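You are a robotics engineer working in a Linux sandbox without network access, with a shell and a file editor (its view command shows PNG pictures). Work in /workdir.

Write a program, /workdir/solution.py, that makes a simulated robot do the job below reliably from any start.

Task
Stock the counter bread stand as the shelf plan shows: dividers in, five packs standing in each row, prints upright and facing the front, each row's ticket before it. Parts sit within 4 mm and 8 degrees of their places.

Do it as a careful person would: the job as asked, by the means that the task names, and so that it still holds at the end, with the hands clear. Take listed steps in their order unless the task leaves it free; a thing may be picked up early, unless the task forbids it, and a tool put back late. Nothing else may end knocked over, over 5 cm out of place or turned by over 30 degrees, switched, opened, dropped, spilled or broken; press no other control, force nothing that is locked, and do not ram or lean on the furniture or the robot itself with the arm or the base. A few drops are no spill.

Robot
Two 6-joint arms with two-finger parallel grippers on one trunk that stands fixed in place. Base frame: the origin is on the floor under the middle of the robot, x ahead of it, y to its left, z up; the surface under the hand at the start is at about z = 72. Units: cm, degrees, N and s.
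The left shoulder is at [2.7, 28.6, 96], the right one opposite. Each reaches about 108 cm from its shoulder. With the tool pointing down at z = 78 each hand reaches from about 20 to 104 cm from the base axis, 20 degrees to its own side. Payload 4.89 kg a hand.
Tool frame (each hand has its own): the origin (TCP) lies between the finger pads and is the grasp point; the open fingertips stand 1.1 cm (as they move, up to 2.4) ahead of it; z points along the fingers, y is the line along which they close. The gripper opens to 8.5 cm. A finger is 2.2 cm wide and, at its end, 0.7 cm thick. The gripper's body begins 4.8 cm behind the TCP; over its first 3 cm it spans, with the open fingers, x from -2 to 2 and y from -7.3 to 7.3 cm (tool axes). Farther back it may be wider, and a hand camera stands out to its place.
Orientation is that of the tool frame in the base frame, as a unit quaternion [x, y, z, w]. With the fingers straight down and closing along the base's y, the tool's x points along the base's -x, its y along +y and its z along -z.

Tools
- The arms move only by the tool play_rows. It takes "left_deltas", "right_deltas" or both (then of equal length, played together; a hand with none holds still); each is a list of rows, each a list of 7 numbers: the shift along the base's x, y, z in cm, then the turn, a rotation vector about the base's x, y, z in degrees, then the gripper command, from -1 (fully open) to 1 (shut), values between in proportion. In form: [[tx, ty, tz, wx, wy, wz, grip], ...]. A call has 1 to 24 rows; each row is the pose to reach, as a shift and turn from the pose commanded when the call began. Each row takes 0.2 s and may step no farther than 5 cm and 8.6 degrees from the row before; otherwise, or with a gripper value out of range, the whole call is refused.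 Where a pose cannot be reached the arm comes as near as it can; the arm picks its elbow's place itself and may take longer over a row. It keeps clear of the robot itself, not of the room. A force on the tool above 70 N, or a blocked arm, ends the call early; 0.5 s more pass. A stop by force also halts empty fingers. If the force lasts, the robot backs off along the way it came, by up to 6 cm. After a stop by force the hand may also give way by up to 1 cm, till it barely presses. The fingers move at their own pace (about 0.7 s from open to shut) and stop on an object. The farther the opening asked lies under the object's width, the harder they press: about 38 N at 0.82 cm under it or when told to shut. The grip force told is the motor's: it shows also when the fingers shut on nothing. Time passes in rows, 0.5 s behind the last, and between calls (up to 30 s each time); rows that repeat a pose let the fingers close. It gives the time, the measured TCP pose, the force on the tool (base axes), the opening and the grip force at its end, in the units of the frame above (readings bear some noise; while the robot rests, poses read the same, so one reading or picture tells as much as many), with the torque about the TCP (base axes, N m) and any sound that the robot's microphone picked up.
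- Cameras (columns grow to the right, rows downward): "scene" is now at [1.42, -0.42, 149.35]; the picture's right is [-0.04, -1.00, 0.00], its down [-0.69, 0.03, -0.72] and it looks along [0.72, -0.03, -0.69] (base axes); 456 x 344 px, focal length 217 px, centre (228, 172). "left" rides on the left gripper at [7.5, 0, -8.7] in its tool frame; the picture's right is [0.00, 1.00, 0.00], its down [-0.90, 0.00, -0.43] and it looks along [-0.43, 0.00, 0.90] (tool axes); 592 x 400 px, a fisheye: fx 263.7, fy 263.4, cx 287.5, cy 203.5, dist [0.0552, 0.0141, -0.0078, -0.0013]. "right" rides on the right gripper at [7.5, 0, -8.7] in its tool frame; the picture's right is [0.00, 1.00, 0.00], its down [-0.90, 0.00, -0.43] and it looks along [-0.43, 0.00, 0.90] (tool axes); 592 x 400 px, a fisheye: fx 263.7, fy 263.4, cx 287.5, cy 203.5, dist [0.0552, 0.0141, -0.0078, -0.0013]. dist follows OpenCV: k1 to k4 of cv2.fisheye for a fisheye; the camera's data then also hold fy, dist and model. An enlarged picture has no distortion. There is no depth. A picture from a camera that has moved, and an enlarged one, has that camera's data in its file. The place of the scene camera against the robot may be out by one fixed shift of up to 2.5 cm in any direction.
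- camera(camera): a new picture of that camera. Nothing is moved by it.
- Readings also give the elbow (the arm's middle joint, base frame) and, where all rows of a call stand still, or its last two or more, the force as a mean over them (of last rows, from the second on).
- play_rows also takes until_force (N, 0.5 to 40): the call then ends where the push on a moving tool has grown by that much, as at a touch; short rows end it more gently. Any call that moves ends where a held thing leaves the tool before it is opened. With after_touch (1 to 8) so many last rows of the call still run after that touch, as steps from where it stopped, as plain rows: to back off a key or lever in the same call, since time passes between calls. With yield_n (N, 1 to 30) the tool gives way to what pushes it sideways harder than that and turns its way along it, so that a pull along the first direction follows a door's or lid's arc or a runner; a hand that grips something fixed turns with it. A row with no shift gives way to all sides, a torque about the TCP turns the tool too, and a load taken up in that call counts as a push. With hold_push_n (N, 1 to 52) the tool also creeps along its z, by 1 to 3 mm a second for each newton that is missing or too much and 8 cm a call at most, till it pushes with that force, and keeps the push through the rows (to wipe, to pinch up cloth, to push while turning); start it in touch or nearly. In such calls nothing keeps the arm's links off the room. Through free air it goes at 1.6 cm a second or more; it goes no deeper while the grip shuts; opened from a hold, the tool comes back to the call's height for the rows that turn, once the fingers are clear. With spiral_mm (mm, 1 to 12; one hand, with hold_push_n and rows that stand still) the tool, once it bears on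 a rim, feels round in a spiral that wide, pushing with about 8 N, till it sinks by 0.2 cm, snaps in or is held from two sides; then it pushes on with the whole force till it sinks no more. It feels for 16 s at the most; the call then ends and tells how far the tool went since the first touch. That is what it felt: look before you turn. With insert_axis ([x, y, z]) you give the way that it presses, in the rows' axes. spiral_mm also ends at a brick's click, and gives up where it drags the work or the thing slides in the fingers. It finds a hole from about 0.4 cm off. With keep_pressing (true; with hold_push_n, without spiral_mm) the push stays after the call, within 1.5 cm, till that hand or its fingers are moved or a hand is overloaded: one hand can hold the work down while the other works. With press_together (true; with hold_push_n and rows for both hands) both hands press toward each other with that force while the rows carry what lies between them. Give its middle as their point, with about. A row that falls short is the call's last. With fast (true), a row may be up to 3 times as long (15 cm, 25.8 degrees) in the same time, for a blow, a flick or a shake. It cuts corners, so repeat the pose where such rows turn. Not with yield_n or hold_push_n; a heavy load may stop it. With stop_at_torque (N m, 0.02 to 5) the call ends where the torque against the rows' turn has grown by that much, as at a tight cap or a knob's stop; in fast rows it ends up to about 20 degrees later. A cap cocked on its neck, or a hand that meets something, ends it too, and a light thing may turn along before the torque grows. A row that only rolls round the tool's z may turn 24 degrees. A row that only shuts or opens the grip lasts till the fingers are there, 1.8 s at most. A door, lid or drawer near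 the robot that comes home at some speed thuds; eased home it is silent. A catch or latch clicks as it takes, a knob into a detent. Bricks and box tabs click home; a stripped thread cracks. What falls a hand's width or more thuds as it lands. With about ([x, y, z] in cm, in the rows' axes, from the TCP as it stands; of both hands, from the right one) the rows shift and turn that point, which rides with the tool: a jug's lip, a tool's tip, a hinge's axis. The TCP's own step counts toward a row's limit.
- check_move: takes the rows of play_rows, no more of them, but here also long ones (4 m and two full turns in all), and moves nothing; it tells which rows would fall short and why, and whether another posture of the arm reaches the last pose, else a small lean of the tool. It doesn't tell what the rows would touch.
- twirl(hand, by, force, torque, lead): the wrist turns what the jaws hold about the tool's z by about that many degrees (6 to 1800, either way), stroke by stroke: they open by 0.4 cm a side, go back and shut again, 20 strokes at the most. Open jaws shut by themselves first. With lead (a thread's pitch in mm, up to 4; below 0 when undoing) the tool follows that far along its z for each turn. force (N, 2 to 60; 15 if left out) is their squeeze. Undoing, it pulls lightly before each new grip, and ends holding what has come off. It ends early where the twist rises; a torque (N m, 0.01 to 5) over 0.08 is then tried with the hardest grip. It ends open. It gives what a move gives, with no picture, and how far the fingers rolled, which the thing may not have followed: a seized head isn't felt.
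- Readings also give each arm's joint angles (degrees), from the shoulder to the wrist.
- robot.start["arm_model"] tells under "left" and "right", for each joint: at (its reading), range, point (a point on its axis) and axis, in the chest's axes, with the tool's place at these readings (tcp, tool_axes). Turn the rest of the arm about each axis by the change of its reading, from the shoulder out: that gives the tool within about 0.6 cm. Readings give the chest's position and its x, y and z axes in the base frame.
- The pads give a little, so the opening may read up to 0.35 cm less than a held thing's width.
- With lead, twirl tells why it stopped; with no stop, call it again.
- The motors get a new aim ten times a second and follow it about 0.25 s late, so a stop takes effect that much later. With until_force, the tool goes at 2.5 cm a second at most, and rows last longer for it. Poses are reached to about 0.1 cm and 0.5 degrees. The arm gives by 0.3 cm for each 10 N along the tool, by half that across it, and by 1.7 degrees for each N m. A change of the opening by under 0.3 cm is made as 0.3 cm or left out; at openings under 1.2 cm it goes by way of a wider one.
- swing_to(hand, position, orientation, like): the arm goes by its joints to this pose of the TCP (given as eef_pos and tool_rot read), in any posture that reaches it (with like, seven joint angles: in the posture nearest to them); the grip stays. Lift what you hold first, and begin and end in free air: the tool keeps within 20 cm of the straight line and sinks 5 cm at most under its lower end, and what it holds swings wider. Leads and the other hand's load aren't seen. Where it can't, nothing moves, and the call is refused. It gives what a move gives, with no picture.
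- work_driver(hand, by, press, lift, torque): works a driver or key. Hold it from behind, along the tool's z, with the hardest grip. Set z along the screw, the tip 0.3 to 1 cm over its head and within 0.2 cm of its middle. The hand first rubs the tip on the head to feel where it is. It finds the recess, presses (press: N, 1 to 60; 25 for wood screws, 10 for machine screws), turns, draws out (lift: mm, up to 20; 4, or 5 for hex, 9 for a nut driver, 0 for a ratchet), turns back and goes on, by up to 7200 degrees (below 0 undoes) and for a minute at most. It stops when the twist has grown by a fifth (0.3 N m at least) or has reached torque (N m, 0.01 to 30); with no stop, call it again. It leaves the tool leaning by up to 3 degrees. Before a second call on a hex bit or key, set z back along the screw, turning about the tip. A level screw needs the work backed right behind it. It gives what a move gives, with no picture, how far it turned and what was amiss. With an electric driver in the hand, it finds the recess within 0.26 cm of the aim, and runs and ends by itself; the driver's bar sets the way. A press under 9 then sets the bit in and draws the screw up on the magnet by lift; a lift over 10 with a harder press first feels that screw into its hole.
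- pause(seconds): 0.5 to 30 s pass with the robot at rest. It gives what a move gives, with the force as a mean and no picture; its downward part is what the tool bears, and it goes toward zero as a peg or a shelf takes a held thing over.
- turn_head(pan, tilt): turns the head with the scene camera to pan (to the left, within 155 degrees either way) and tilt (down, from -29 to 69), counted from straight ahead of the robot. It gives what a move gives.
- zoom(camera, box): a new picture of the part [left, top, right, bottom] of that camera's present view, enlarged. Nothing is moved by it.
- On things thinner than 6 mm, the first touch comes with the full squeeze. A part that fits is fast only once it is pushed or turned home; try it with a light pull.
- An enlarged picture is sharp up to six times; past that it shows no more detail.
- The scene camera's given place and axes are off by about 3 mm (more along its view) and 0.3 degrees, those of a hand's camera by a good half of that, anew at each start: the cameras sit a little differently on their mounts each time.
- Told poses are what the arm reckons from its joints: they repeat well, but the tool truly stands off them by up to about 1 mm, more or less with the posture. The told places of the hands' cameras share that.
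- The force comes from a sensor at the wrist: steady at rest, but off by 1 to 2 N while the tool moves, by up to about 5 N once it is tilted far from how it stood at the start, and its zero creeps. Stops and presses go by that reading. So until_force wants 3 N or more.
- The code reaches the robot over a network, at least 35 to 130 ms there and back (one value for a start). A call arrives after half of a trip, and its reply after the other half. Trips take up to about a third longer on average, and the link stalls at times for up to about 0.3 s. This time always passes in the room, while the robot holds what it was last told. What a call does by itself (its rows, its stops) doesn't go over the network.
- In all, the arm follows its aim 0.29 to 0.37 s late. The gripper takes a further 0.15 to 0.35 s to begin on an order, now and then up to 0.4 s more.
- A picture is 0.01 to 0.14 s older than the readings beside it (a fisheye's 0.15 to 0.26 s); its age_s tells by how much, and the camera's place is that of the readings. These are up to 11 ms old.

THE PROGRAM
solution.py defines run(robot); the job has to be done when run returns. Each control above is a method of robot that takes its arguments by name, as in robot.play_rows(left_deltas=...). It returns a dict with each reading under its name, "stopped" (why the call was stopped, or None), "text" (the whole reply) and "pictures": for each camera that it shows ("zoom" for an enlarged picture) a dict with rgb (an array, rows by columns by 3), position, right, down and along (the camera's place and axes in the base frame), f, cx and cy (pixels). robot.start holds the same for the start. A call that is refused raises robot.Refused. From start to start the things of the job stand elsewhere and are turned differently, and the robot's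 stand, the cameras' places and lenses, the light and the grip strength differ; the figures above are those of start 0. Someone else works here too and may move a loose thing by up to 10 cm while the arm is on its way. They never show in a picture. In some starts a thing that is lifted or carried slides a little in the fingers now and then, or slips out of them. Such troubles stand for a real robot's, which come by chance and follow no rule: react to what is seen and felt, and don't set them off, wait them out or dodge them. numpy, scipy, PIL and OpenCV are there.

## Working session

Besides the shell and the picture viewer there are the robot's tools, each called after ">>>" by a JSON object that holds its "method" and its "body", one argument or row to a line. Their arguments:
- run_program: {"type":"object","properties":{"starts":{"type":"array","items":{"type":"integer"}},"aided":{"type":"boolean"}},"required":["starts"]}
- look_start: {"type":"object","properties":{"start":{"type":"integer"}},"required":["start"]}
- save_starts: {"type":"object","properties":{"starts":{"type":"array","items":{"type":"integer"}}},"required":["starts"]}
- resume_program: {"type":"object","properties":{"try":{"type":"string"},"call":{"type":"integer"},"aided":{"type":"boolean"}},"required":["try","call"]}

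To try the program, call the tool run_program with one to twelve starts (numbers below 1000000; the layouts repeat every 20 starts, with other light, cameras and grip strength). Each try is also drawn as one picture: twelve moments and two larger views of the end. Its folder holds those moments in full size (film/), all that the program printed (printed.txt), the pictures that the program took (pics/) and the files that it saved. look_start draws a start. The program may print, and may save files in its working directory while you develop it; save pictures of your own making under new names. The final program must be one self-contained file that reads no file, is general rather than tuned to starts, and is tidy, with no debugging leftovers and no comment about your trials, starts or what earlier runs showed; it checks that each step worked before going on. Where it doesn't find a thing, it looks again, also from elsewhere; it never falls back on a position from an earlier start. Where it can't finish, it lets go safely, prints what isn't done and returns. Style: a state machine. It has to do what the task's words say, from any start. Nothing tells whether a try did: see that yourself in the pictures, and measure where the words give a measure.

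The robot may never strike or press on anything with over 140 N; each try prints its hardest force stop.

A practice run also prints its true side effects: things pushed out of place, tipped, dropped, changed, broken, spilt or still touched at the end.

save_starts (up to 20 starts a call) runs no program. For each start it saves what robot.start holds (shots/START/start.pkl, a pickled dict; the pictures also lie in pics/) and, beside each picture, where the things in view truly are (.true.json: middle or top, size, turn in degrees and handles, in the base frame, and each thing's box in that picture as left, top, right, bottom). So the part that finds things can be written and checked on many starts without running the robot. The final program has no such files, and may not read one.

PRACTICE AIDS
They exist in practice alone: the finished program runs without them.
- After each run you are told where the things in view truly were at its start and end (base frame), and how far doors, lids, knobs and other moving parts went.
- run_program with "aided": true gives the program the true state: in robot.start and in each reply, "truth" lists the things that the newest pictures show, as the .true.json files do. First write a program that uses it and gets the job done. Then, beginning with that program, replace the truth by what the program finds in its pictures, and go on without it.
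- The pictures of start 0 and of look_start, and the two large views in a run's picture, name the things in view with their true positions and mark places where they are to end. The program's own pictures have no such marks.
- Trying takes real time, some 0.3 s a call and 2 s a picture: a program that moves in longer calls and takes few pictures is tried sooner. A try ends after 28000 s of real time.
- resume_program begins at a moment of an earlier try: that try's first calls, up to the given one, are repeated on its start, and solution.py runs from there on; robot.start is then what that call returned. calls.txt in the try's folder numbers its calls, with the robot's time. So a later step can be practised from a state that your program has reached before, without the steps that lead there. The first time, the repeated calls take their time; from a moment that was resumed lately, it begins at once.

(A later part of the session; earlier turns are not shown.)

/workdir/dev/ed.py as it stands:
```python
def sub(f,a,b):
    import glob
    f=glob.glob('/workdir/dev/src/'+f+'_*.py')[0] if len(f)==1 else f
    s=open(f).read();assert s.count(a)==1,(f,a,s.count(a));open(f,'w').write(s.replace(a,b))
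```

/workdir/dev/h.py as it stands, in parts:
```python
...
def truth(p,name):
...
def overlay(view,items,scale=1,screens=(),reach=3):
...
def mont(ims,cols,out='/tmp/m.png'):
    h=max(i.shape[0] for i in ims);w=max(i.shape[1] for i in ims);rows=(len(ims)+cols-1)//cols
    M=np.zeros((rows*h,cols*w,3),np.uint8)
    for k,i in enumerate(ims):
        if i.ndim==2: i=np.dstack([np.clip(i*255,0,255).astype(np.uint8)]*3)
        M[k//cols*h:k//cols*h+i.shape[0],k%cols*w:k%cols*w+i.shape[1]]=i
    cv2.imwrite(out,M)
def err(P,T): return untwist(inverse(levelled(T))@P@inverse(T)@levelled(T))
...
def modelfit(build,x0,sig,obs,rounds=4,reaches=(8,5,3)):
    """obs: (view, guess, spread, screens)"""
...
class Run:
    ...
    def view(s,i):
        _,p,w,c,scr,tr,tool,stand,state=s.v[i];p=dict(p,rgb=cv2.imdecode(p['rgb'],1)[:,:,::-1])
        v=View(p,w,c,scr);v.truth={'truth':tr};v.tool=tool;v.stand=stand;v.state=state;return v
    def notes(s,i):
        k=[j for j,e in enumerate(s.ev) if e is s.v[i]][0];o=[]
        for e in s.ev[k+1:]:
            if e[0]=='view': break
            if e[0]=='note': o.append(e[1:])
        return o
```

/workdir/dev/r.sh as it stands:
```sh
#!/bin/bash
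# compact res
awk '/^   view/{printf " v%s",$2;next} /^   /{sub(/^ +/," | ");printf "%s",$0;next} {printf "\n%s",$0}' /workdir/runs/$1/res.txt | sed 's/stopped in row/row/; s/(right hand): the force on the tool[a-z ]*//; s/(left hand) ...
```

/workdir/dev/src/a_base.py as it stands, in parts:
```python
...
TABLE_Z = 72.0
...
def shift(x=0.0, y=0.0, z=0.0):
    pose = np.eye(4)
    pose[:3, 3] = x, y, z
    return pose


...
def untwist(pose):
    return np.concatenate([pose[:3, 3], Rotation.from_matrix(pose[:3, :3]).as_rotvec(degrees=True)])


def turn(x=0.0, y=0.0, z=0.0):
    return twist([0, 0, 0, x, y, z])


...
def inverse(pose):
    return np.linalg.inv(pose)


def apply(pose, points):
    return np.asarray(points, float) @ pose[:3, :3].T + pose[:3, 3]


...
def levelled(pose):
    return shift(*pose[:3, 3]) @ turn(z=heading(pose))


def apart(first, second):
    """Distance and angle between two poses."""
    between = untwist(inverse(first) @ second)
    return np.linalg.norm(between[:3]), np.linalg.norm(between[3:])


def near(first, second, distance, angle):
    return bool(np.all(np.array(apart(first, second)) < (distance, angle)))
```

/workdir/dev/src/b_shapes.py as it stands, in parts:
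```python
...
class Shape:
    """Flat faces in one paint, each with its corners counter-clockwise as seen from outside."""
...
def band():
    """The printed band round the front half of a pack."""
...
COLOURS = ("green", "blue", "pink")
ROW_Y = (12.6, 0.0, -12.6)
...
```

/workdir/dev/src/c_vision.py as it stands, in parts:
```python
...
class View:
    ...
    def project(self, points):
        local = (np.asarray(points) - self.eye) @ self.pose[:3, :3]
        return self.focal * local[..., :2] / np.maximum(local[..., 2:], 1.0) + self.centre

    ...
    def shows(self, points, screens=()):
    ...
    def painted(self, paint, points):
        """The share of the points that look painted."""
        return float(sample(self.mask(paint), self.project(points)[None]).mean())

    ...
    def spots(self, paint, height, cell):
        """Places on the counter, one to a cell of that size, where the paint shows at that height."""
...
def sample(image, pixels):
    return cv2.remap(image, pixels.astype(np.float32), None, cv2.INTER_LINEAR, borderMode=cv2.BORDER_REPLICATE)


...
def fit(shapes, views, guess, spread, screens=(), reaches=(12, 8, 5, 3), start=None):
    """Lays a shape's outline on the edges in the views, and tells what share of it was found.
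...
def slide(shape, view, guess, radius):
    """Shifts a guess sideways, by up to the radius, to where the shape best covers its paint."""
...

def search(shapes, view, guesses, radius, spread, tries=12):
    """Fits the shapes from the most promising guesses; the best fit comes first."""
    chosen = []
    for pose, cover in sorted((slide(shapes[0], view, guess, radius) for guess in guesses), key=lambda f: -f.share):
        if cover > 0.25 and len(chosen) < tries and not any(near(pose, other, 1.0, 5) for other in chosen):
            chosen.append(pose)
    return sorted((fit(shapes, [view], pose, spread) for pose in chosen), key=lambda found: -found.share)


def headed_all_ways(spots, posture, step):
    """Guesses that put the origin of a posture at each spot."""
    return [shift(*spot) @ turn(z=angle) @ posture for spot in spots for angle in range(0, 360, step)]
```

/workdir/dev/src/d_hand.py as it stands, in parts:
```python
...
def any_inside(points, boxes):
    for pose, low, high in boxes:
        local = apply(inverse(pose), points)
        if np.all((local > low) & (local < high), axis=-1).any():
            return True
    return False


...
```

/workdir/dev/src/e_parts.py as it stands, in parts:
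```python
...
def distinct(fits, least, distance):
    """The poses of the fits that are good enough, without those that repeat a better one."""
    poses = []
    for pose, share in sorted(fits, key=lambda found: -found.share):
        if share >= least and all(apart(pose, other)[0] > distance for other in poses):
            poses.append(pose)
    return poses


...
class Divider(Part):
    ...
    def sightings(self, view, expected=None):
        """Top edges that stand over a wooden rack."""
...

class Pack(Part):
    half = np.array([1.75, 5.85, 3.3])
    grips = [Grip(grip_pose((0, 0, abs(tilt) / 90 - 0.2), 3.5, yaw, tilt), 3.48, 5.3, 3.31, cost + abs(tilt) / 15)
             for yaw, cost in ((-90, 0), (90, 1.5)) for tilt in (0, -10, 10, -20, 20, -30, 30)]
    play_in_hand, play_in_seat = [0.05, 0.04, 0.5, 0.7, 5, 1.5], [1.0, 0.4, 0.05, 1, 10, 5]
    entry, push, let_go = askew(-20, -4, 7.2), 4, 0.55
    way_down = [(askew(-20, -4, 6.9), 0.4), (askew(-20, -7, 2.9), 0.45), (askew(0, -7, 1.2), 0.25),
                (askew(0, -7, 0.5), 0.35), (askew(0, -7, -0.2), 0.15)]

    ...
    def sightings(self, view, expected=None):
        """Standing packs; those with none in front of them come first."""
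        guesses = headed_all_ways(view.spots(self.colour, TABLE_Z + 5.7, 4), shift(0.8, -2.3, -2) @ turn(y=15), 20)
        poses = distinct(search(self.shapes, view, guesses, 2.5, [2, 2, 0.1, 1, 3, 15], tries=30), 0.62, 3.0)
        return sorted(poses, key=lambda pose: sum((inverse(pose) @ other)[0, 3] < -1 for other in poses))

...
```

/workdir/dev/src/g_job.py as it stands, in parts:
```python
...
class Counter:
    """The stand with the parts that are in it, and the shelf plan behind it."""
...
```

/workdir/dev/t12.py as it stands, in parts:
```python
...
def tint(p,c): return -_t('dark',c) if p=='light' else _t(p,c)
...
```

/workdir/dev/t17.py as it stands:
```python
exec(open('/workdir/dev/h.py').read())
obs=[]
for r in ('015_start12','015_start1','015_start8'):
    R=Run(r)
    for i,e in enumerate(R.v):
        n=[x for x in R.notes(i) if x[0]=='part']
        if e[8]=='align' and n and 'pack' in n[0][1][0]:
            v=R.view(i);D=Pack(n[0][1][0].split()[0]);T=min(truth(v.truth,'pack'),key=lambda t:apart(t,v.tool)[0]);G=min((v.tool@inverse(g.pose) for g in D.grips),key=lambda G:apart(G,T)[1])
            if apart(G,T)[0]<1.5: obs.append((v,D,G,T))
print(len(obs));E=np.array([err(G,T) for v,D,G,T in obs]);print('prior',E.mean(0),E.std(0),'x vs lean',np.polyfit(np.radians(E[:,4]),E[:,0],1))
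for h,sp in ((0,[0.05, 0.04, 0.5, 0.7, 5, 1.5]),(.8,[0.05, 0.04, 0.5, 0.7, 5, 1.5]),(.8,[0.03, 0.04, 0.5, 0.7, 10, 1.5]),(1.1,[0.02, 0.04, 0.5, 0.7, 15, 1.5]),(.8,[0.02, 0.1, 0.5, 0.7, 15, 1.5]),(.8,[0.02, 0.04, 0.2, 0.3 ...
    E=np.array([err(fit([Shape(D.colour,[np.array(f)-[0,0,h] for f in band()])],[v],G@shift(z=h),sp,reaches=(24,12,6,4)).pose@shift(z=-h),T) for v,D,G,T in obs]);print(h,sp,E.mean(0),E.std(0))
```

>>> {"method": "resume_program", "body": {
  "try": "015_start8",
  "call": 287,
  "aided": true
}}

```text
start 8: the program ran to its end; ended at 621 s after 10 calls; force stops 0; side effects: none; picture: runs/019_start8/film.png
truly, at the start (base frame, cm): counter bread stand middle [71.2, 1.5, 76.0], turned -87.0 degrees; row divider middle [72.1, -42.3, 75.3], turned -95.0 degrees; row divider middle [71.8, -45.8, 75.3], turned -95.0 degrees; fresh soft roll pack middle [59.4, -28.4, 75.7], turned -98.0 degrees; fresh soft roll pack middle [64.5, -29.0, 75.7], turned -97.0 degrees; fresh soft roll pack middle [69.7, -29.7, 75.7], turned -97.0 degrees; fresh soft roll pack middle [74.8, -30.3, 75.7], turned -98.0 degrees; fresh soft roll pack middle [79.9, -30.9, 75.7], turned -98.0 degrees; soft roll ticket middle [90.6, -35.7, 75.0], turned -89.0 degrees; fresh milk roll pack middle [62.7, 42.6, 75.7], turned -72.0 degrees; fresh milk roll pack middle [67.6, 44.2, 75.7], turned -72.0 degrees; fresh milk roll pack middle [72.5, 45.8, 75.7], turned -72.0 degrees; fresh milk roll pack middle [77.5, 47.5, 75.7], turned -72.0 degrees; fresh milk roll pack middle [82.3, 49.1, 75.7], turned -72.0 degrees; milk roll ticket middle [90.2, -20.5, 75.0], turned -89.0 degrees; fresh bean roll pack middle [66.6, 30.7, 75.7], turned -72.0 degrees
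truly, at the end (base frame, cm): counter bread stand middle [71.2, 1.5, 76.0], turned -87.0 degrees; row divider middle [72.7, 7.8, 76.9], turned -87.0 degrees; row divider middle [73.4, -4.7, 76.9], turned -87.0 degrees; fresh soft roll pack middle [79.2, 14.5, 77.7], turned -86.0 degrees; fresh soft roll pack middle [75.5, 14.4, 77.7], turned -86.0 degrees; fresh soft roll pack middle [71.9, 14.3, 77.7], turned -86.0 degrees; fresh soft roll pack middle [68.3, 14.2, 77.7], turned -85.0 degrees; fresh soft roll pack middle [64.6, 13.6, 77.7], turned -85.0 degrees; soft roll ticket middle [90.6, -35.7, 75.0], turned -89.0 degrees; fresh milk roll pack middle [79.7, 2.1, 77.6], turned -85.0 degrees; fresh milk roll pack middle [67.5, 44.3, 75.6], turned -73.0 degrees; fresh milk roll pack middle [72.4, 45.8, 75.7], turned -73.0 degrees; fresh milk roll pack middle [77.4, 47.4, 75.7], turned -73.0 degrees; fresh milk roll pack middle [82.2, 48.9, 75.7], turned -73.0 degrees; milk roll ticket middle [90.2, -20.5, 75.0], turned -89.0 degrees; fresh bean roll pack middle [80.5, -10.6, 77.7], turned -85.0 degrees
```

```bash
cat /workdir/runs/019*/res.txt
```

```text
(array([8.51, 0.05, 5.6 ]), 2, 27)
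-0.3 [4.88 0.07 5.81] (array([8.51, 0.05, 5.6 ]), 2, 27) [ 0.6 -1.  -0.7]
-0.2 [4.87 0.07 5.82] (array([8.51, 0.05, 5.6 ]), 2, 27) [ 0.4 -0.6 -1.2]
-0.1 [5.09 0.04 5.91] (array([8.51, 0.05, 5.6 ]), 2, 26) [ 0.1 -0.8 -1.4]
0.0 [5.13 0.01 5.88] (array([8.52, 0.15, 5.6 ]), 2, 26) [-0.7 -0.5  0.6]
0.1 [5.21 0.08 5.84] (array([8.52, 0.15, 5.6 ]), 2, 25) [-1.3 -1.3  1.9]
0.2 [5.29 0.06 5.8 ] (array([8.62, 0.15, 5.6 ]), 2, 25) [-5.4 -0.5  4.2]
(array([8.52, 0.15, 5.6 ]), 2, 25)
```

```bash
cd /workdir/dev; ./r.sh 015_start1 | grep "pack 16" | head -9| cut -c1-260; cat > t18.py <<'E'
exec(open('/workdir/dev/h.py').read())
ims=[]
for r,i in (('015_start8',54),('015_start8',55),('015_start8',57),('015_start1',int(sys.argv[1])),('015_start1',int(sys.argv[1])+1),('015_start1',int(sys.argv[1])+2)):
    v=Run(r).view(i);P=Pack('blue')
    if v.size[0]>600: continue
    guesses = headed_all_ways(v.spots('blue', TABLE_Z + 5.7, 4), shift(0.8, -2.3, -2) @ turn(y=15), 20)
    F=search(P.shapes, v, guesses, 2.5, [2, 2, 0.1, 1, 10, 15], tries=30);T=truth(v.truth,'milk roll pack')
    print(r,i)
    for f in F[:7]:
        k=min(range(len(T)),key=lambda k:apart(T[k],f.pose)[0]);print('  ',k,round(f.share,2),err(f.pose,T[k]))
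    ims.append(overlay(v,[(P.shapes[0],p) for p in distinct(F,.5,3)]))
mont(ims,3)
E
python t18.py 91
```

```text
choose blue pack 16 call 425 t 979.3
approach blue pack 16 call 425 t 979.3 | leg left [ 0. 0. -90.] [-5.76 0. 5.7 ] v90 | part blue pack 1.0 at [-0.02 45.83 3.7 ] roll,lean [ 0.1 16.5] yaw 11.8 err [0.02 0.03 0. ] dyaw 0.1 truetilt 73
grasp blue pack 16 call 427 t 983.5
carry blue pack 16 call 432 t 995.1 | STOP call 433 row 5 (left hand): the held thing left the tool; ([83.08, 42.74, 80.77], [-0.3, -0.2, 0.3])
lost blue pack 16 call 433 t 996.7
find blue pack 16 call 434 t 998.4 v91 v92
approach blue pack 16 call 446 t 1007.9 | leg left [ 0. 0. -90.] [-5.76 0. 5.7 ] v93
find blue pack 16 call 448 t 1013.8 v94 v95
approach blue pack 16 call 460 t 1024.3 | leg left [ 0. 0. -90.] [-5.76 0. 5.7 ] v96
015_start8 54
   0 0.73 [ 0.37 -0.04 -0.02  0.03 -4.09 -0.5 ]
   0 0.72 [ 0.35 -0.07 -0.02 -0.58 -4.05 -0.68]
   0 0.71 [ 0.38 -0.01 -0.02  0.76 -4.16 -0.46]
   1 0.71 [-0.05 -0.09 -0.03 -0.17  0.24 -1.02]
   2 0.7 [-0.09 -0.17 -0.03 -0.13 -0.98 -1.17]
   1 0.69 [-0.07 -0.1  -0.03 -0.18  0.1  -1.64]
   1 0.69 [-0.03 -0.09 -0.03 -0.18  0.31 -0.42]
015_start8 55
   1 0.81 [-0.13 -0.03 -0.02  0.24 -0.23  0.43]
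   1 0.78 [-0.15 -0.05 -0.02  0.07 -0.53 -0.33]
   1 0.5 [   0.04    4.82    0.     13.93    0.23 -177.36]
   3 0.49 [  1.23   4.32  -0.    -1.91   0.7  154.88]
   1 0.47 [  -0.58    4.96    0.      9.37    1.86 -165.07]
   3 0.47 [  0.73   4.72  -0.     5.2   -0.8  165.02]
   2 0.47 [  0.56   4.58  -0.01   5.35  -0.85 168.73]
015_start8 57
   1 0.79 [-0.05  0.03 -0.01  0.24  0.36  0.01]
   2 0.77 [-0.02 -0.08 -0.02  0.11 -1.71  0.94]
   0 0.67 [  0.65   0.05   0.1   -0.35 -12.72  -2.05]
   0 0.65 [  0.68   0.05   0.1   -0.15 -12.31  -0.98]
   0 0.6 [  0.8    0.04   0.1    0.07 -10.91   3.14]
   4 0.52 [  0.97   4.53  -0.01   5.96  -0.95 160.48]
   2 0.5 [   0.19    4.77    0.     17.24    0.31 -177.86]
015_start1 92
   4 0.64 [  -0.89    4.75   -0.     29.31    0.92 -174.  ]
   4 0.63 [  -1.      4.78   -0.     28.6     2.33 -171.3 ]
   4 0.59 [  0.07   4.54  -0.   -17.54   4.02 151.53]
   4 0.57 [ -0.39   4.76  -0.   -24.67   2.59 166.64]
   4 0.52 [-0.74 -0.03 -0.01 -0.29 13.54 -0.49]
   4 0.49 [-0.8  -0.03 -0.01 -0.16 14.71 -0.39]
   4 0.46 [  1.12   2.99   0.   -17.85  15.15  96.25]
015_start1 93
   4 0.74 [ 0.13  0.05 -0.02  3.35 -0.52  1.04]
   4 0.74 [-0.01 -0.17 -0.   -1.88  0.81 -0.8 ]
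   4 0.73 [ 0.07 -0.06 -0.01  0.6  -0.17 -0.03]
   4 0.34 [ -2.36   1.51   0.    12.3   13.53 -84.36]
   4 0.34 [ -0.29   4.67   0.   -28.11   0.23 176.06]
   4 0.32 [ 2.25  1.16 -0.   -5.85  9.75 55.37]
   4 0.31 [ -2.36   1.82   0.    15.42  15.45 -88.18]
```

View /tmp/m.png

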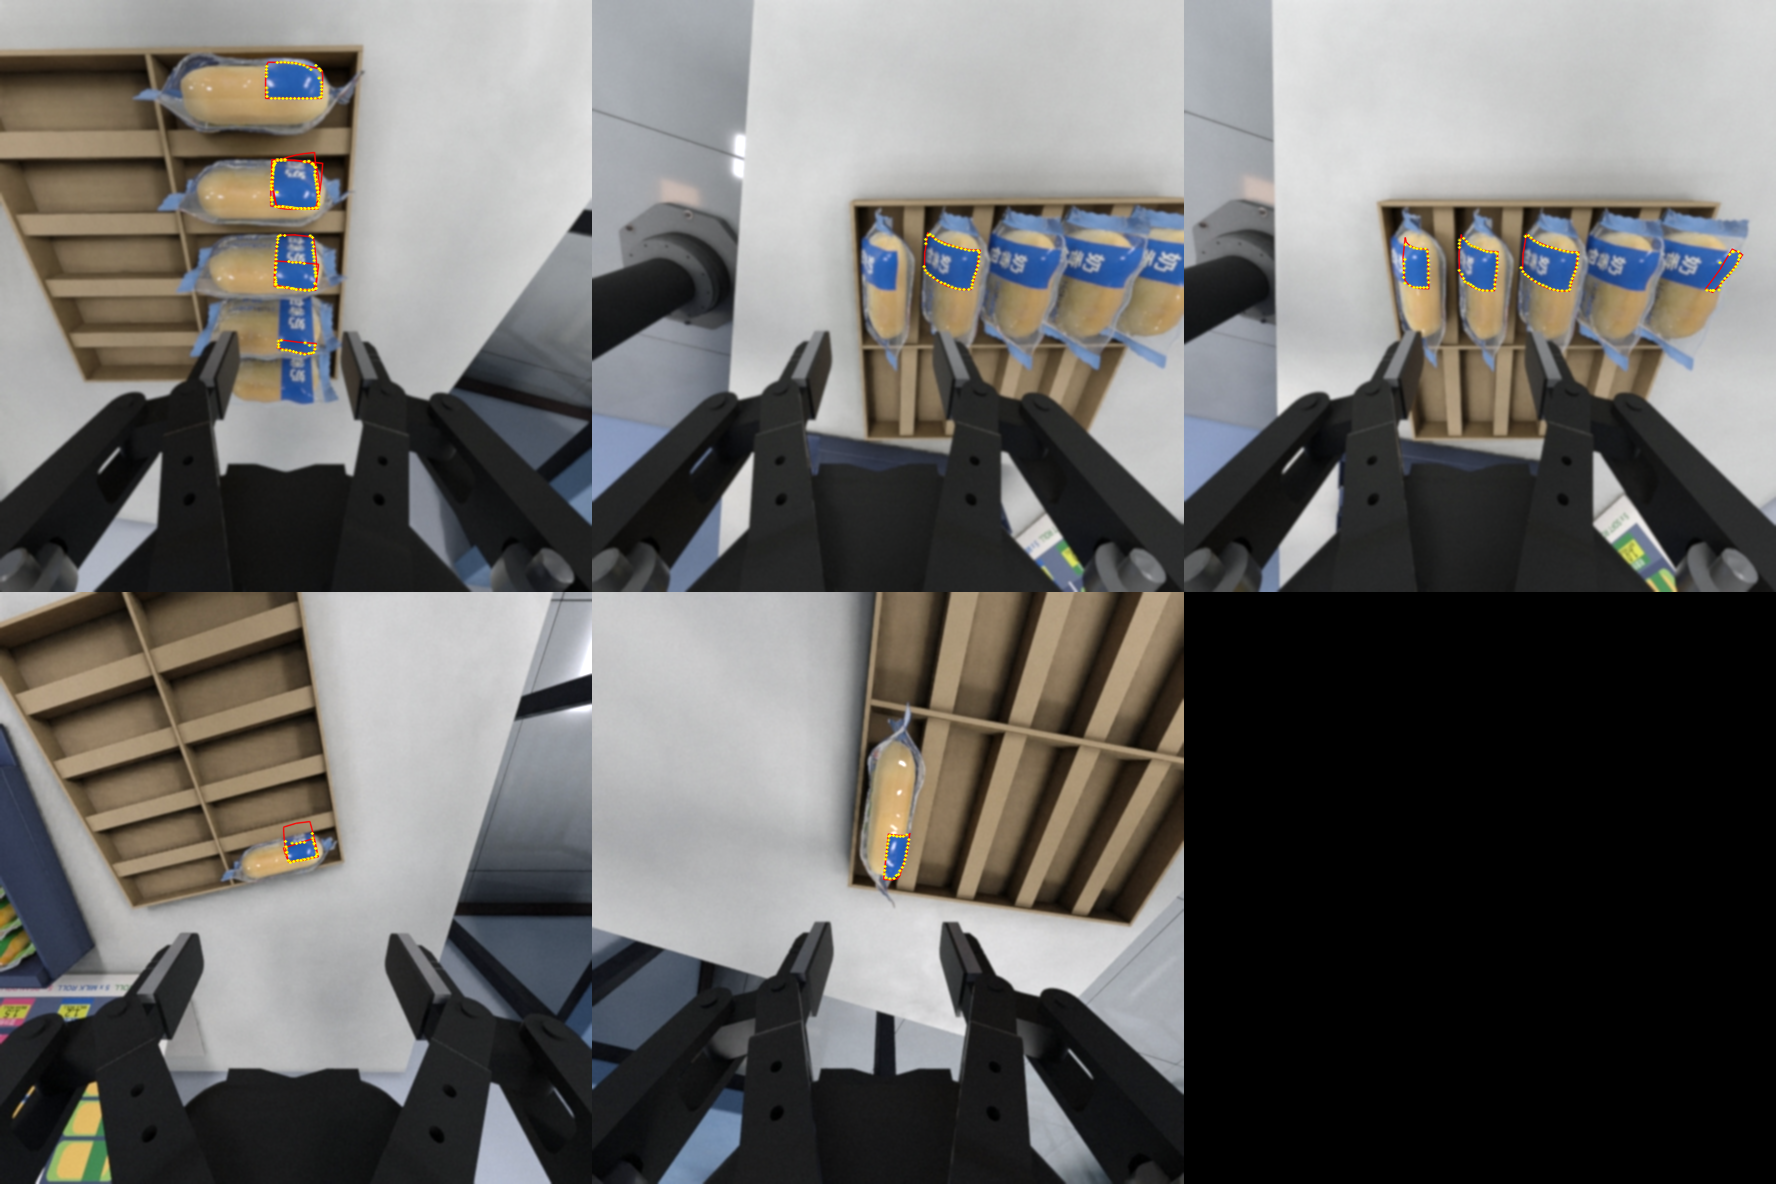

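```bash
cd /workdir/dev; cat > /tmp/e.py <<'E'
from ed import sub
sub('b','''    elif paint == "slate":''','''    elif paint == "crust":
        amount = np.minimum(red - blue, 6 * (green - blue)) / 0.3 - 0.7
    elif paint == "slate":''')
sub('b','''        width = {"white edge": 13, "white face": 121}[paint]
        amount = cv2.morphologyEx(colour.min(2), cv2.MORPH_TOPHAT, np.ones((width, width), np.uint8)) / 0.1
        amount = np.minimum(amount, 3 - 25 * np.ptp(colour, axis=2) / level)
''','''        amount = cv2.morphologyEx(colour.min(2), cv2.MORPH_TOPHAT, np.ones((17, 17), np.uint8)) / 0.1
        amount = np.minimum(amount, 3 - 25 * np.ptp(colour, axis=2) / level)
    if paint in COLOURS:
        amount = cv2.morphologyEx(amount, cv2.MORPH_CLOSE, cv2.getStructuringElement(cv2.MORPH_ELLIPSE, (9, 9)))
''')
sub('b','''    ((-13.05, -19.05, 0), (13.02, 19.05, 0.75)),
    ((-9.35, -19.05, 0), (13.02, 19.05, 2.4)),
    ((-9.35, -19.05, 0), (-8.68, 19.05, 4.55)),
    ((-8.65, 18.75, 0), (13.02, 19.07, 6.75)),
    ((-8.65, -19.07, 0), (13.02, -18.75, 6.75)),
    ((11.16, -18.75, 0), (13.02, 18.75, 8.0)),
    ((12.75, -19.07, 0), (13.02, 19.07, 8.0)),
]
HOLDER_BOXES = [((-13.3, y - 3.5, 0), (-11.5, y + 3.5, 1.9)) for y in ROW_Y]
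''','''    ((-13.02, -19.05, 0), (13.0, 19.05, 0.78)),
    ((-9.35, -19.05, 0), (13.0, 19.05, 2.4)),
    ((-9.3, -19.05, 0), (-8.68, 19.05, 4.58)),
    ((-8.65, 18.75, 0), (13.0, 19.07, 6.75)),
    ((-8.65, -19.07, 0), (13.0, -18.75, 6.75)),
    ((11.16, -18.75, 0), (13.0, 18.75, 8.0)),
    ((12.75, -19.07, 0), (13.0, 19.07, 8.0)),
    *(((-12.72, y - 3.2, 0), (-11.6, y + 3.2, 1.83)) for y in ROW_Y),
]
''')
sub('c','''def fit(shapes, views, guess, spread, screens=(), reaches=(12, 8, 5, 3), start=None):''','''def fit(shapes, views, guess, spread, screens=(), reaches=(12, 8, 5, 3), hinge=0.0):''')
sub('c','''    spread says how far the guess may be off along and about its levelled axes."""
    pivot = levelled(guess)
    rest, spread = inverse(pivot) @ guess, np.maximum(spread, 1e-3)
    offset = np.zeros(6) if start is None else untwist(inverse(pivot) @ start @ inverse(rest))
''','''    spread says how far the guess may be off along and about its levelled axes, which lie at the hinge's height."""
    pivot = levelled(guess @ shift(z=hinge))
    rest, spread, offset = inverse(pivot) @ guess, np.maximum(spread, 1e-3), np.zeros(6)
''')
E
PYTHONPATH=. python /tmp/e.py
cat > t19.py <<'E'
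exec(open('/workdir/dev/h.py').read())
N={'green':'soft roll pack','blue':'milk roll pack','pink':'bean roll pack'}
def crust(view,pose):
    pts=apply(pose,[(0,y,0) for y in np.linspace(-3.5,0.3,8)]);pts=pts[view.shows(pts)]
    return float(sample(view.tint('crust'),view.project(pts)[None]).mean()) if len(pts) else np.nan
A={c:[] for c in N}
for r in ('015_start12','015_start1','015_start8','013_start7'):
    R=Run(r)
    for i,e in enumerate(R.v):
        if e[8] in('find','approach') and e[1]['f']<500:
            v=R.view(i)
            for c in N:
                for T in truth(v.truth,N[c]):
                    if np.linalg.norm((T[:3,3]-v.eye)[:2])<12 and T[2,3]<76.5: A[c].append((crust(v,T),crust(v,T@shift(y=4.76)@turn(z=180))))
for c in N:
    a=np.array(A[c]);print(c,len(a),np.nanpercentile(a,[0,5,50,95,100],axis=0).T.ravel(),np.nanpercentile(a[:,0]-a[:,1],[0,5,50]))
E
python t19.py
```

```text
green 69 [ 0.41  0.69  0.97  1.1   1.1  -0.2  -0.2  -0.14 -0.08 -0.07] [0.55 0.83 1.1 ]
blue 156 [ 0.17  0.27  0.58  0.83  1.01 -0.2  -0.2  -0.19 -0.14 -0.03] [0.41 0.46 0.78]
pink 6 [-0.15 -0.14  0.22  0.34  0.36 -0.2  -0.2  -0.18 -0.15 -0.14] [0.05 0.06 0.39]
```

```bash
cd /workdir/dev; cat >> h.py <<'E'
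NAMES={'green':'soft roll pack','blue':'milk roll pack','pink':'bean roll pack'}
def packviews():
    "(tag, view, colour, true loose packs)"
    for r in ('015_start12','015_start1','015_start8','013_start7'):
        R=Run(r);first=None;done=collections.Counter()
        for i,e in enumerate(R.v):
            n=[x[1] for k in (i,i+1) if k<len(R.v) for x in R.notes(k) if x[0]=='part']
            if e[8] in('find','approach') and e[1]['f']<500 and (n and 'pack' in n[0][0] or r=='015_start1' and 90<i<97):
                v=R.view(i);c=n[0][0].split()[0] if n else 'blue';T=[t for t in truth(v.truth,NAMES[c]) if t[2,3]<76.5]
                if n and n[0][2][2,3]>76.5: continue
                if c=='pink':
                    if T: first=T[0]
                    if first is None: continue
                    T=[shift(*(5.17*k*levelled(first)[:3,0]))@first for k in range(5)];k=min(range(5),key=lambda k:apart(T[k],n[0][2])[0]);T=T[k:]
                if T: yield (r,i,e[8]),v,c,T
E
cat > t19.py <<'E'
exec(open('/workdir/dev/h.py').read())
def crust(view,pose):
    pts=apply(pose,[(-.3,y,1.2) for y in np.linspace(-3.3,0.3,8)]);pts=pts[view.shows(pts)]
    return np.median(sample(view.colour,view.project(pts)[None])[0],0) if len(pts) else np.full(3,np.nan)
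A={c:[] for c in NAMES}
for tag,v,c,T in packviews():
    for t in T[:3]: A[c].append((crust(v,t),crust(v,t@shift(y=4.76)@turn(z=180))))
for c in A:
    a=np.array(A[c]);print(c,len(a),np.nanmedian(a,0).ravel())
    for n,m in (('R-B',a[...,0]-a[...,2]),('G-B',a[...,1]-a[...,2]),('R-G',a[...,0]-a[...,1])): print('  ',n,np.nanpercentile(m,[0,5,50,95,100],axis=0).T.ravel(),np.nanpercentile(m[:,0]-m[:,1],[0,5,50]))
E
python t19.py
```

```text
green 86 [0.98 0.67 0.37 0.78 0.78 0.68]
   R-B [ 0.26  0.38  0.61  0.74  0.82 -0.01  0.02  0.12  0.19  0.22] [0.06 0.26 0.51]
   G-B [ 0.12  0.19  0.28  0.4   0.43 -0.    0.02  0.09  0.21  0.22] [-0.04  0.04  0.19]
   R-G [ 0.14  0.2   0.31  0.39  0.41 -0.08 -0.05  0.01  0.05  0.07] [0.1  0.17 0.31]
blue 61 [0.94 0.78 0.56 0.71 0.7  0.75]
   R-B [ 0.3   0.32  0.38  0.45  0.48 -0.16 -0.12  0.    0.09  0.17] [0.24 0.26 0.39]
   G-B [ 0.18  0.19  0.23  0.27  0.28 -0.12 -0.1  -0.01  0.05  0.11] [0.11 0.16 0.25]
   R-G [ 0.12  0.12  0.16  0.19  0.2  -0.04 -0.03  0.02  0.06  0.08] [0.06 0.08 0.14]
pink 45 [0.67 0.42 0.38 0.57 0.57 0.59]
   R-B [ 0.23  0.25  0.31  0.39  0.47 -0.12 -0.1  -0.02  0.12  0.17] [0.16 0.18 0.34]
   G-B [-0.03 -0.    0.05  0.11  0.13 -0.08 -0.07 -0.02  0.05  0.1 ] [-0.03 -0.    0.05]
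   R-G [ 0.21  0.21  0.27  0.31  0.35 -0.09 -0.06  0.    0.08  0.09] [0.16 0.19 0.26]
```

```bash
cd /workdir/dev; cat > /tmp/e.py <<'E'
from ed import sub
sub('b','''np.minimum(red - blue, 6 * (green - blue)) / 0.3 - 0.7''','''np.min([red - blue, 2 * (red - green), 4 * (green - blue + 0.1)], axis=0) / 0.35''')
sub('c','''def search(shapes, view, guesses, radius, spread, tries=12):
    """Fits the shapes from the most promising guesses; the best fit comes first."""
    chosen = []
    for pose, cover in sorted((slide(shapes[0], view, guess, radius) for guess in guesses), key=lambda f: -f.share):
        if cover > 0.25 and len(chosen) < tries and not any(near(pose, other, 1.0, 5) for other in chosen):
            chosen.append(pose)
    return sorted((fit(shapes, [view], pose, spread) for pose in chosen), key=lambda found: -found.share)
''','''def best_first(fits):
    return sorted(fits, key=lambda found: -found.share)


def search(shapes, view, guesses, radius, spread, tries=12, plausible=lambda pose: True):
    """Fits the shapes from the most promising guesses; the best fit comes first."""
    chosen = []
    for pose, cover in best_first(slide(shapes[0], view, guess, radius) for guess in guesses):
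        if cover < 0.25 or len(chosen) == tries:
            break
        if plausible(pose) and not any(near(pose, other, 1.0, 5) for other in chosen):
            chosen.append(pose)
    fits = (fit(shapes, [view], pose, spread) for pose in chosen)
    return best_first(found for found in fits if plausible(found.pose))
''')
sub('e','''sorted(fits, key=lambda found: -found.share)''','best_first(fits)')
sub('e','''        guesses = headed_all_ways(view.spots(self.colour, TABLE_Z + 5.7, 4), shift(0.8, -2.3, -2) @ turn(y=15), 20)
        poses = distinct(search(self.shapes, view, guesses, 2.5, [2, 2, 0.1, 1, 3, 15], tries=30), 0.62, 3.0)
''','''        def has_bun(pose):
            return view.painted("crust", apply(pose, [(-0.3, y, 1.2) for y in np.linspace(-2.5, 0.3, 8)])) > 0.5

        def found_from(guesses, radius, lean, yaw):
            return search(self.shapes, view, guesses, radius, [2, 2, 0.1, 0.5, lean, yaw], 20, has_bun)

        poses = [] if expected is None else distinct(found_from([expected], 1.5, 8, 5), 0.6, 3.0)
        if not poses:
            spots = view.spots(self.colour, TABLE_Z + 5.7, 4)
            guesses = headed_all_ways(spots, shift(0.8, -2.3, -2) @ turn(y=12), 20)
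            poses = distinct(found_from(guesses, 2.5, 5, 15), 0.5, 3.0)
        column = [levelled(pose) @ shift(x=CARTON_PITCH * place) @ turn(y=lean)
                  for pose in poses[:1] for place in range(-4, 2) for lean in (15, 0, 30, -15)]
        poses = distinct(found_from(poses + column, 1.5, 8, 4), 0.6, 3.0)
''')
sub('e','''class Pack(Part):''','''CARTON_PITCH = 5.17


class Pack(Part):''')
E
PYTHONPATH=. python /tmp/e.py
cat > t19.py <<'E'
exec(open('/workdir/dev/h.py').read())
E={'find':[],'approach':[]};t0=time.time();n=0
for tag,v,c,T in packviews():
    T=sorted(T,key=lambda t:t[:3,3]@T[0][:3,0])
    for ex in (None,T[0]@shift(.5,.3))[:1+(tag[2]=='approach')]:
        S=[p for p in Pack(c).sightings(v,ex) if not any_inside(p[:3,3],[(v.stand,(-14,-20,0),(14,20,12))])];n+=1
        e=err(S[0],T[0]) if S else np.full(6,99.)
        if abs(e[0])>.4 or abs(e[1])>.3 or abs(e[4])>5 or abs(e[5])>3: print(tag,c,ex is None,len(S),len(T),e)
        else: E[tag[2]].append(e)
for k in E: print(k,len(E[k]),np.mean(E[k],0),np.std(E[k],0))
print((time.time()-t0)/n)
E
python t19.py; sed -i 's/^for h,sp in .*/for h,sp in ((.8,[0.03, 0.04, 0.5, 0.4, 12, .5]),):/' t17.py; python t17.py
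```

```text
('015_start12', 11, 'find') green True 5 5 [-0.73 -0.29 -0.02 -0.08 13.74  0.27]
('015_start12', 50, 'approach') pink False 1 1 [-0.4   0.02 -0.1   0.04  2.92 -1.76]
('015_start12', 54, 'find') blue True 5 5 [ 0.41 -0.08 -0.01 -0.08 -6.06  0.58]
('015_start1', 23, 'approach') green True 4 3 [ -2.88   2.09  -0.01  -1.49  -1.89 -97.69]
('015_start1', 25, 'approach') green True 4 3 [ -2.66   1.78  -0.    -0.37   0.03 -88.37]
('015_start1', 27, 'approach') green True 4 3 [ -2.75   2.    -0.02  -0.3   -0.42 -93.56]
('015_start1', 32, 'approach') green True 3 2 [ -2.91   2.1   -0.01  -5.13  -4.52 -98.83]
('015_start1', 34, 'approach') green True 3 2 [ -2.88   1.95  -0.02  -4.98  -4.98 -96.54]
('015_start1', 36, 'approach') green True 3 2 [ -2.92   2.05  -0.01  -5.34  -4.73 -98.65]
('015_start1', 42, 'approach') green True 2 1 [  -2.96    2.31   -0.    -14.95  -10.14 -109.22]
('015_start1', 65, 'approach') pink True 2 2 [-0.27  0.08  0.03  0.41  1.95 -3.57]
('015_start1', 65, 'approach') pink False 2 2 [-0.27 -0.01 -0.09  0.08  2.35 -3.42]
('015_start1', 69, 'approach') pink True 1 1 [-0.53 -0.11  0.03  0.07  2.58 -3.35]
('015_start1', 69, 'approach') pink False 1 1 [-0.54 -0.16 -0.08  0.08  2.85 -3.42]
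('015_start1', 73, 'find') blue True 5 5 [ 0.45 -0.08 -0.01  0.15 -7.18 -0.16]
('015_start1', 92, 'find') blue True 1 1 [  0.67  -0.09  -0.01  -0.14 -12.38  -0.94]
('015_start1', 95, 'find') blue True 1 1 [  0.74  -0.06  -0.01   0.03 -12.55   0.66]
('015_start8', 28, 'approach') green True 2 1 [  -3.02    2.09    0.    -14.05  -10.38 -104.76]
('015_start8', 56, 'approach') blue True 5 5 [ 0.4  -0.01 -0.01 -0.41 -6.58 -2.04]
('015_start8', 56, 'approach') blue False 2 5 [ 0.46 -0.05 -0.13 -0.16 -7.66 -1.39]
find 7 [ 0.04 -0.11 -0.01 -0.06  0.13  0.6 ] [0.03 0.03 0.01 0.12 1.02 0.5 ]
approach 117 [-0.02 -0.02 -0.07  0.03  0.27 -0.46] [0.13 0.06 0.07 0.1  1.37 0.95]
0.29049956301848096
33
prior [ 0.09  0.03  0.01 -0.1  -6.75 -1.75] [0.05 0.09 0.07 0.18 3.97 0.74] x vs lean [-0.38  0.05]
0.8 [0.03, 0.04, 0.5, 0.4, 12, 0.5] [ 0.02  0.03 -0.17 -0.01 -0.41 -1.86] [0.05 0.09 0.12 0.18 1.05 0.7 ]
```

```bash
cd /workdir/dev; cat > t18.py <<'E'
exec(open('/workdir/dev/h.py').read())
ims=[]
for r,i,c in (('015_start1',27,'green'),('015_start8',56,'blue'),('015_start12',11,'green'),('015_start1',69,'pink'),('015_start1',92,'blue'),('015_start8',57,'blue')):
    v=Run(r).view(i);P=Pack(c);S=P.sightings(v)
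    im=overlay(v,[(P.shapes[0],p) for p in S],3);q=np.clip(v.project(apply(S[0],(0,1.5,1)))*3-250,0,1270).astype(int);ims.append(im[q[1]:q[1]+500,q[0]:q[0]+500])
mont(ims,3)
E
python t18.py
```

```text
(no output)
```

View /tmp/m.png

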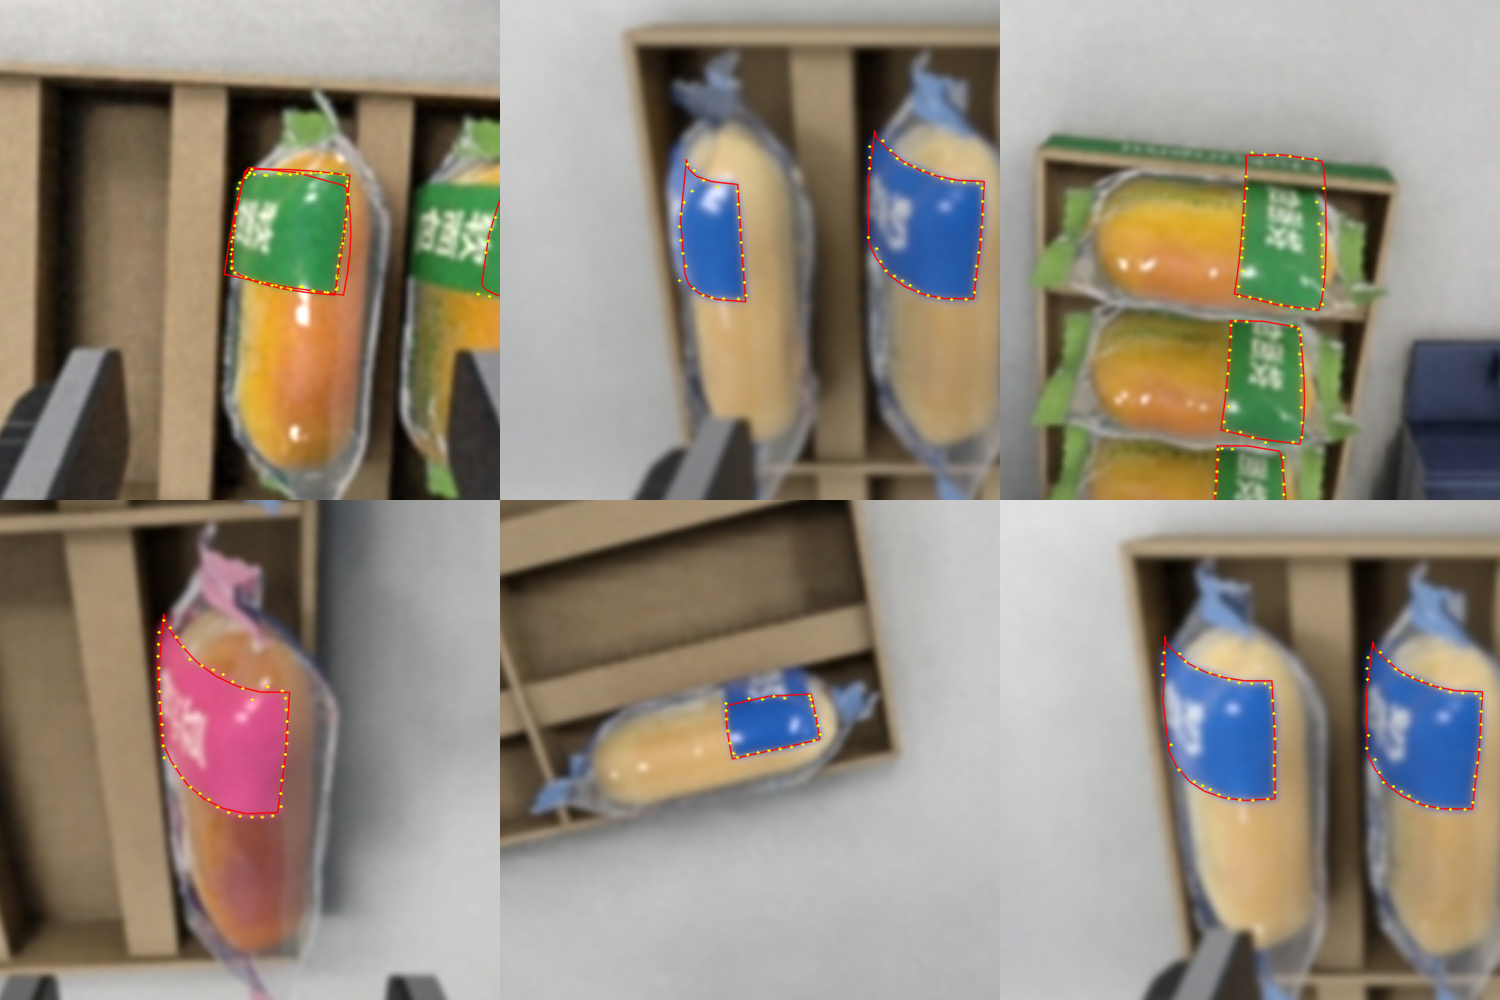

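```bash
cd /workdir/dev; cat > t20.py <<'E'
exec(open('/workdir/dev/h.py').read())
def bun(x):
    cx,cy,cz,a,b,c,p,q=x
    ang=np.radians(np.arange(0,360,22.5));sp=lambda v,e:np.sign(v)*np.abs(v)**e
    rings=[np.column_stack([cx-a*r*sp(np.cos(ang).round(6),q),np.full(16,cy+b*t),cz+c*r*sp(np.sin(ang).round(6),q)]) for t in(-1,-.94,-.8,-.55,0,.55,.8,.94,1) for r in [max((1-abs(t)**p)**(1/p),.22)]]
    return [[l[i-1],r[i-1],r[i],l[i]] for r,l in zip(rings,rings[1:]) for i in range(16)]+[rings[0][::-1],rings[-1]]
O={c:[] for c in NAMES}
for tag,v,c,T in packviews():
    T=sorted(T,key=lambda t:t[:3,3]@T[0][:3,0]);G=fit(Pack(c).shapes,[v],T[0],[.3,.3,.03,.2,1,2]).pose
    O[c].append((v,G,[.1,.1,.03,.2,1,1],()))
ims=[]
for c in O:
    build=lambda x:[Shape(c,band()),Shape(('crust',c),band(),bun(x))]
    x,out=modelfit(build,[0,0,0,1.45,4.5,2.9,3,.9],[.2,.2,.2,.2,.3,.3,.5,.1],O[c],rounds=3)
    for k in (0,2,12,14):
        v=O[c][k][0];P=out[k].pose;im=overlay(v,[(build(x)[1],P)],2);q=np.clip(v.project(P[:3,3])*2-190,0,800).astype(int);ims.append(im[q[1]:q[1]+380,q[0]:q[0]+380])
mont(ims,4)
E
python t20.py
```

```text
0 [-0.02  0.14  0.18  1.4   4.23  2.73  3.23  0.85] med 0.65 share 0.66
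1 [-0.04  0.19  0.25  1.39  4.14  2.64  3.32  0.83] med 0.51 share 0.75
2 [-0.05  0.21  0.29  1.38  4.09  2.59  3.37  0.81] med 0.49 share 0.78
sd [0.01 0.02 0.04 0.02 0.02 0.06 0.08 0.05]
0 [-0.03  0.15  0.13  1.36  4.25  2.86  3.21  0.85] med 0.67 share 0.6
1 [-0.03  0.18  0.14  1.34  4.19  2.76  3.24  0.79] med 0.46 share 0.66
2 [-0.03  0.19  0.16  1.34  4.16  2.7   3.29  0.76] med 0.41 share 0.68
sd [0.02 0.02 0.07 0.01 0.02 0.11 0.1  0.05]
0 [-0.02  0.15  0.05  1.37  4.21  2.95  3.32  0.88] med 0.64 share 0.63
1 [-0.05  0.24  0.14  1.34  4.08  2.87  3.57  0.84] med 0.54 share 0.7
2 [-0.06  0.25  0.15  1.34  4.04  2.8   3.68  0.81] med 0.48 share 0.73
sd [0.03 0.04 0.11 0.03 0.04 0.11 0.16 0.06]
```

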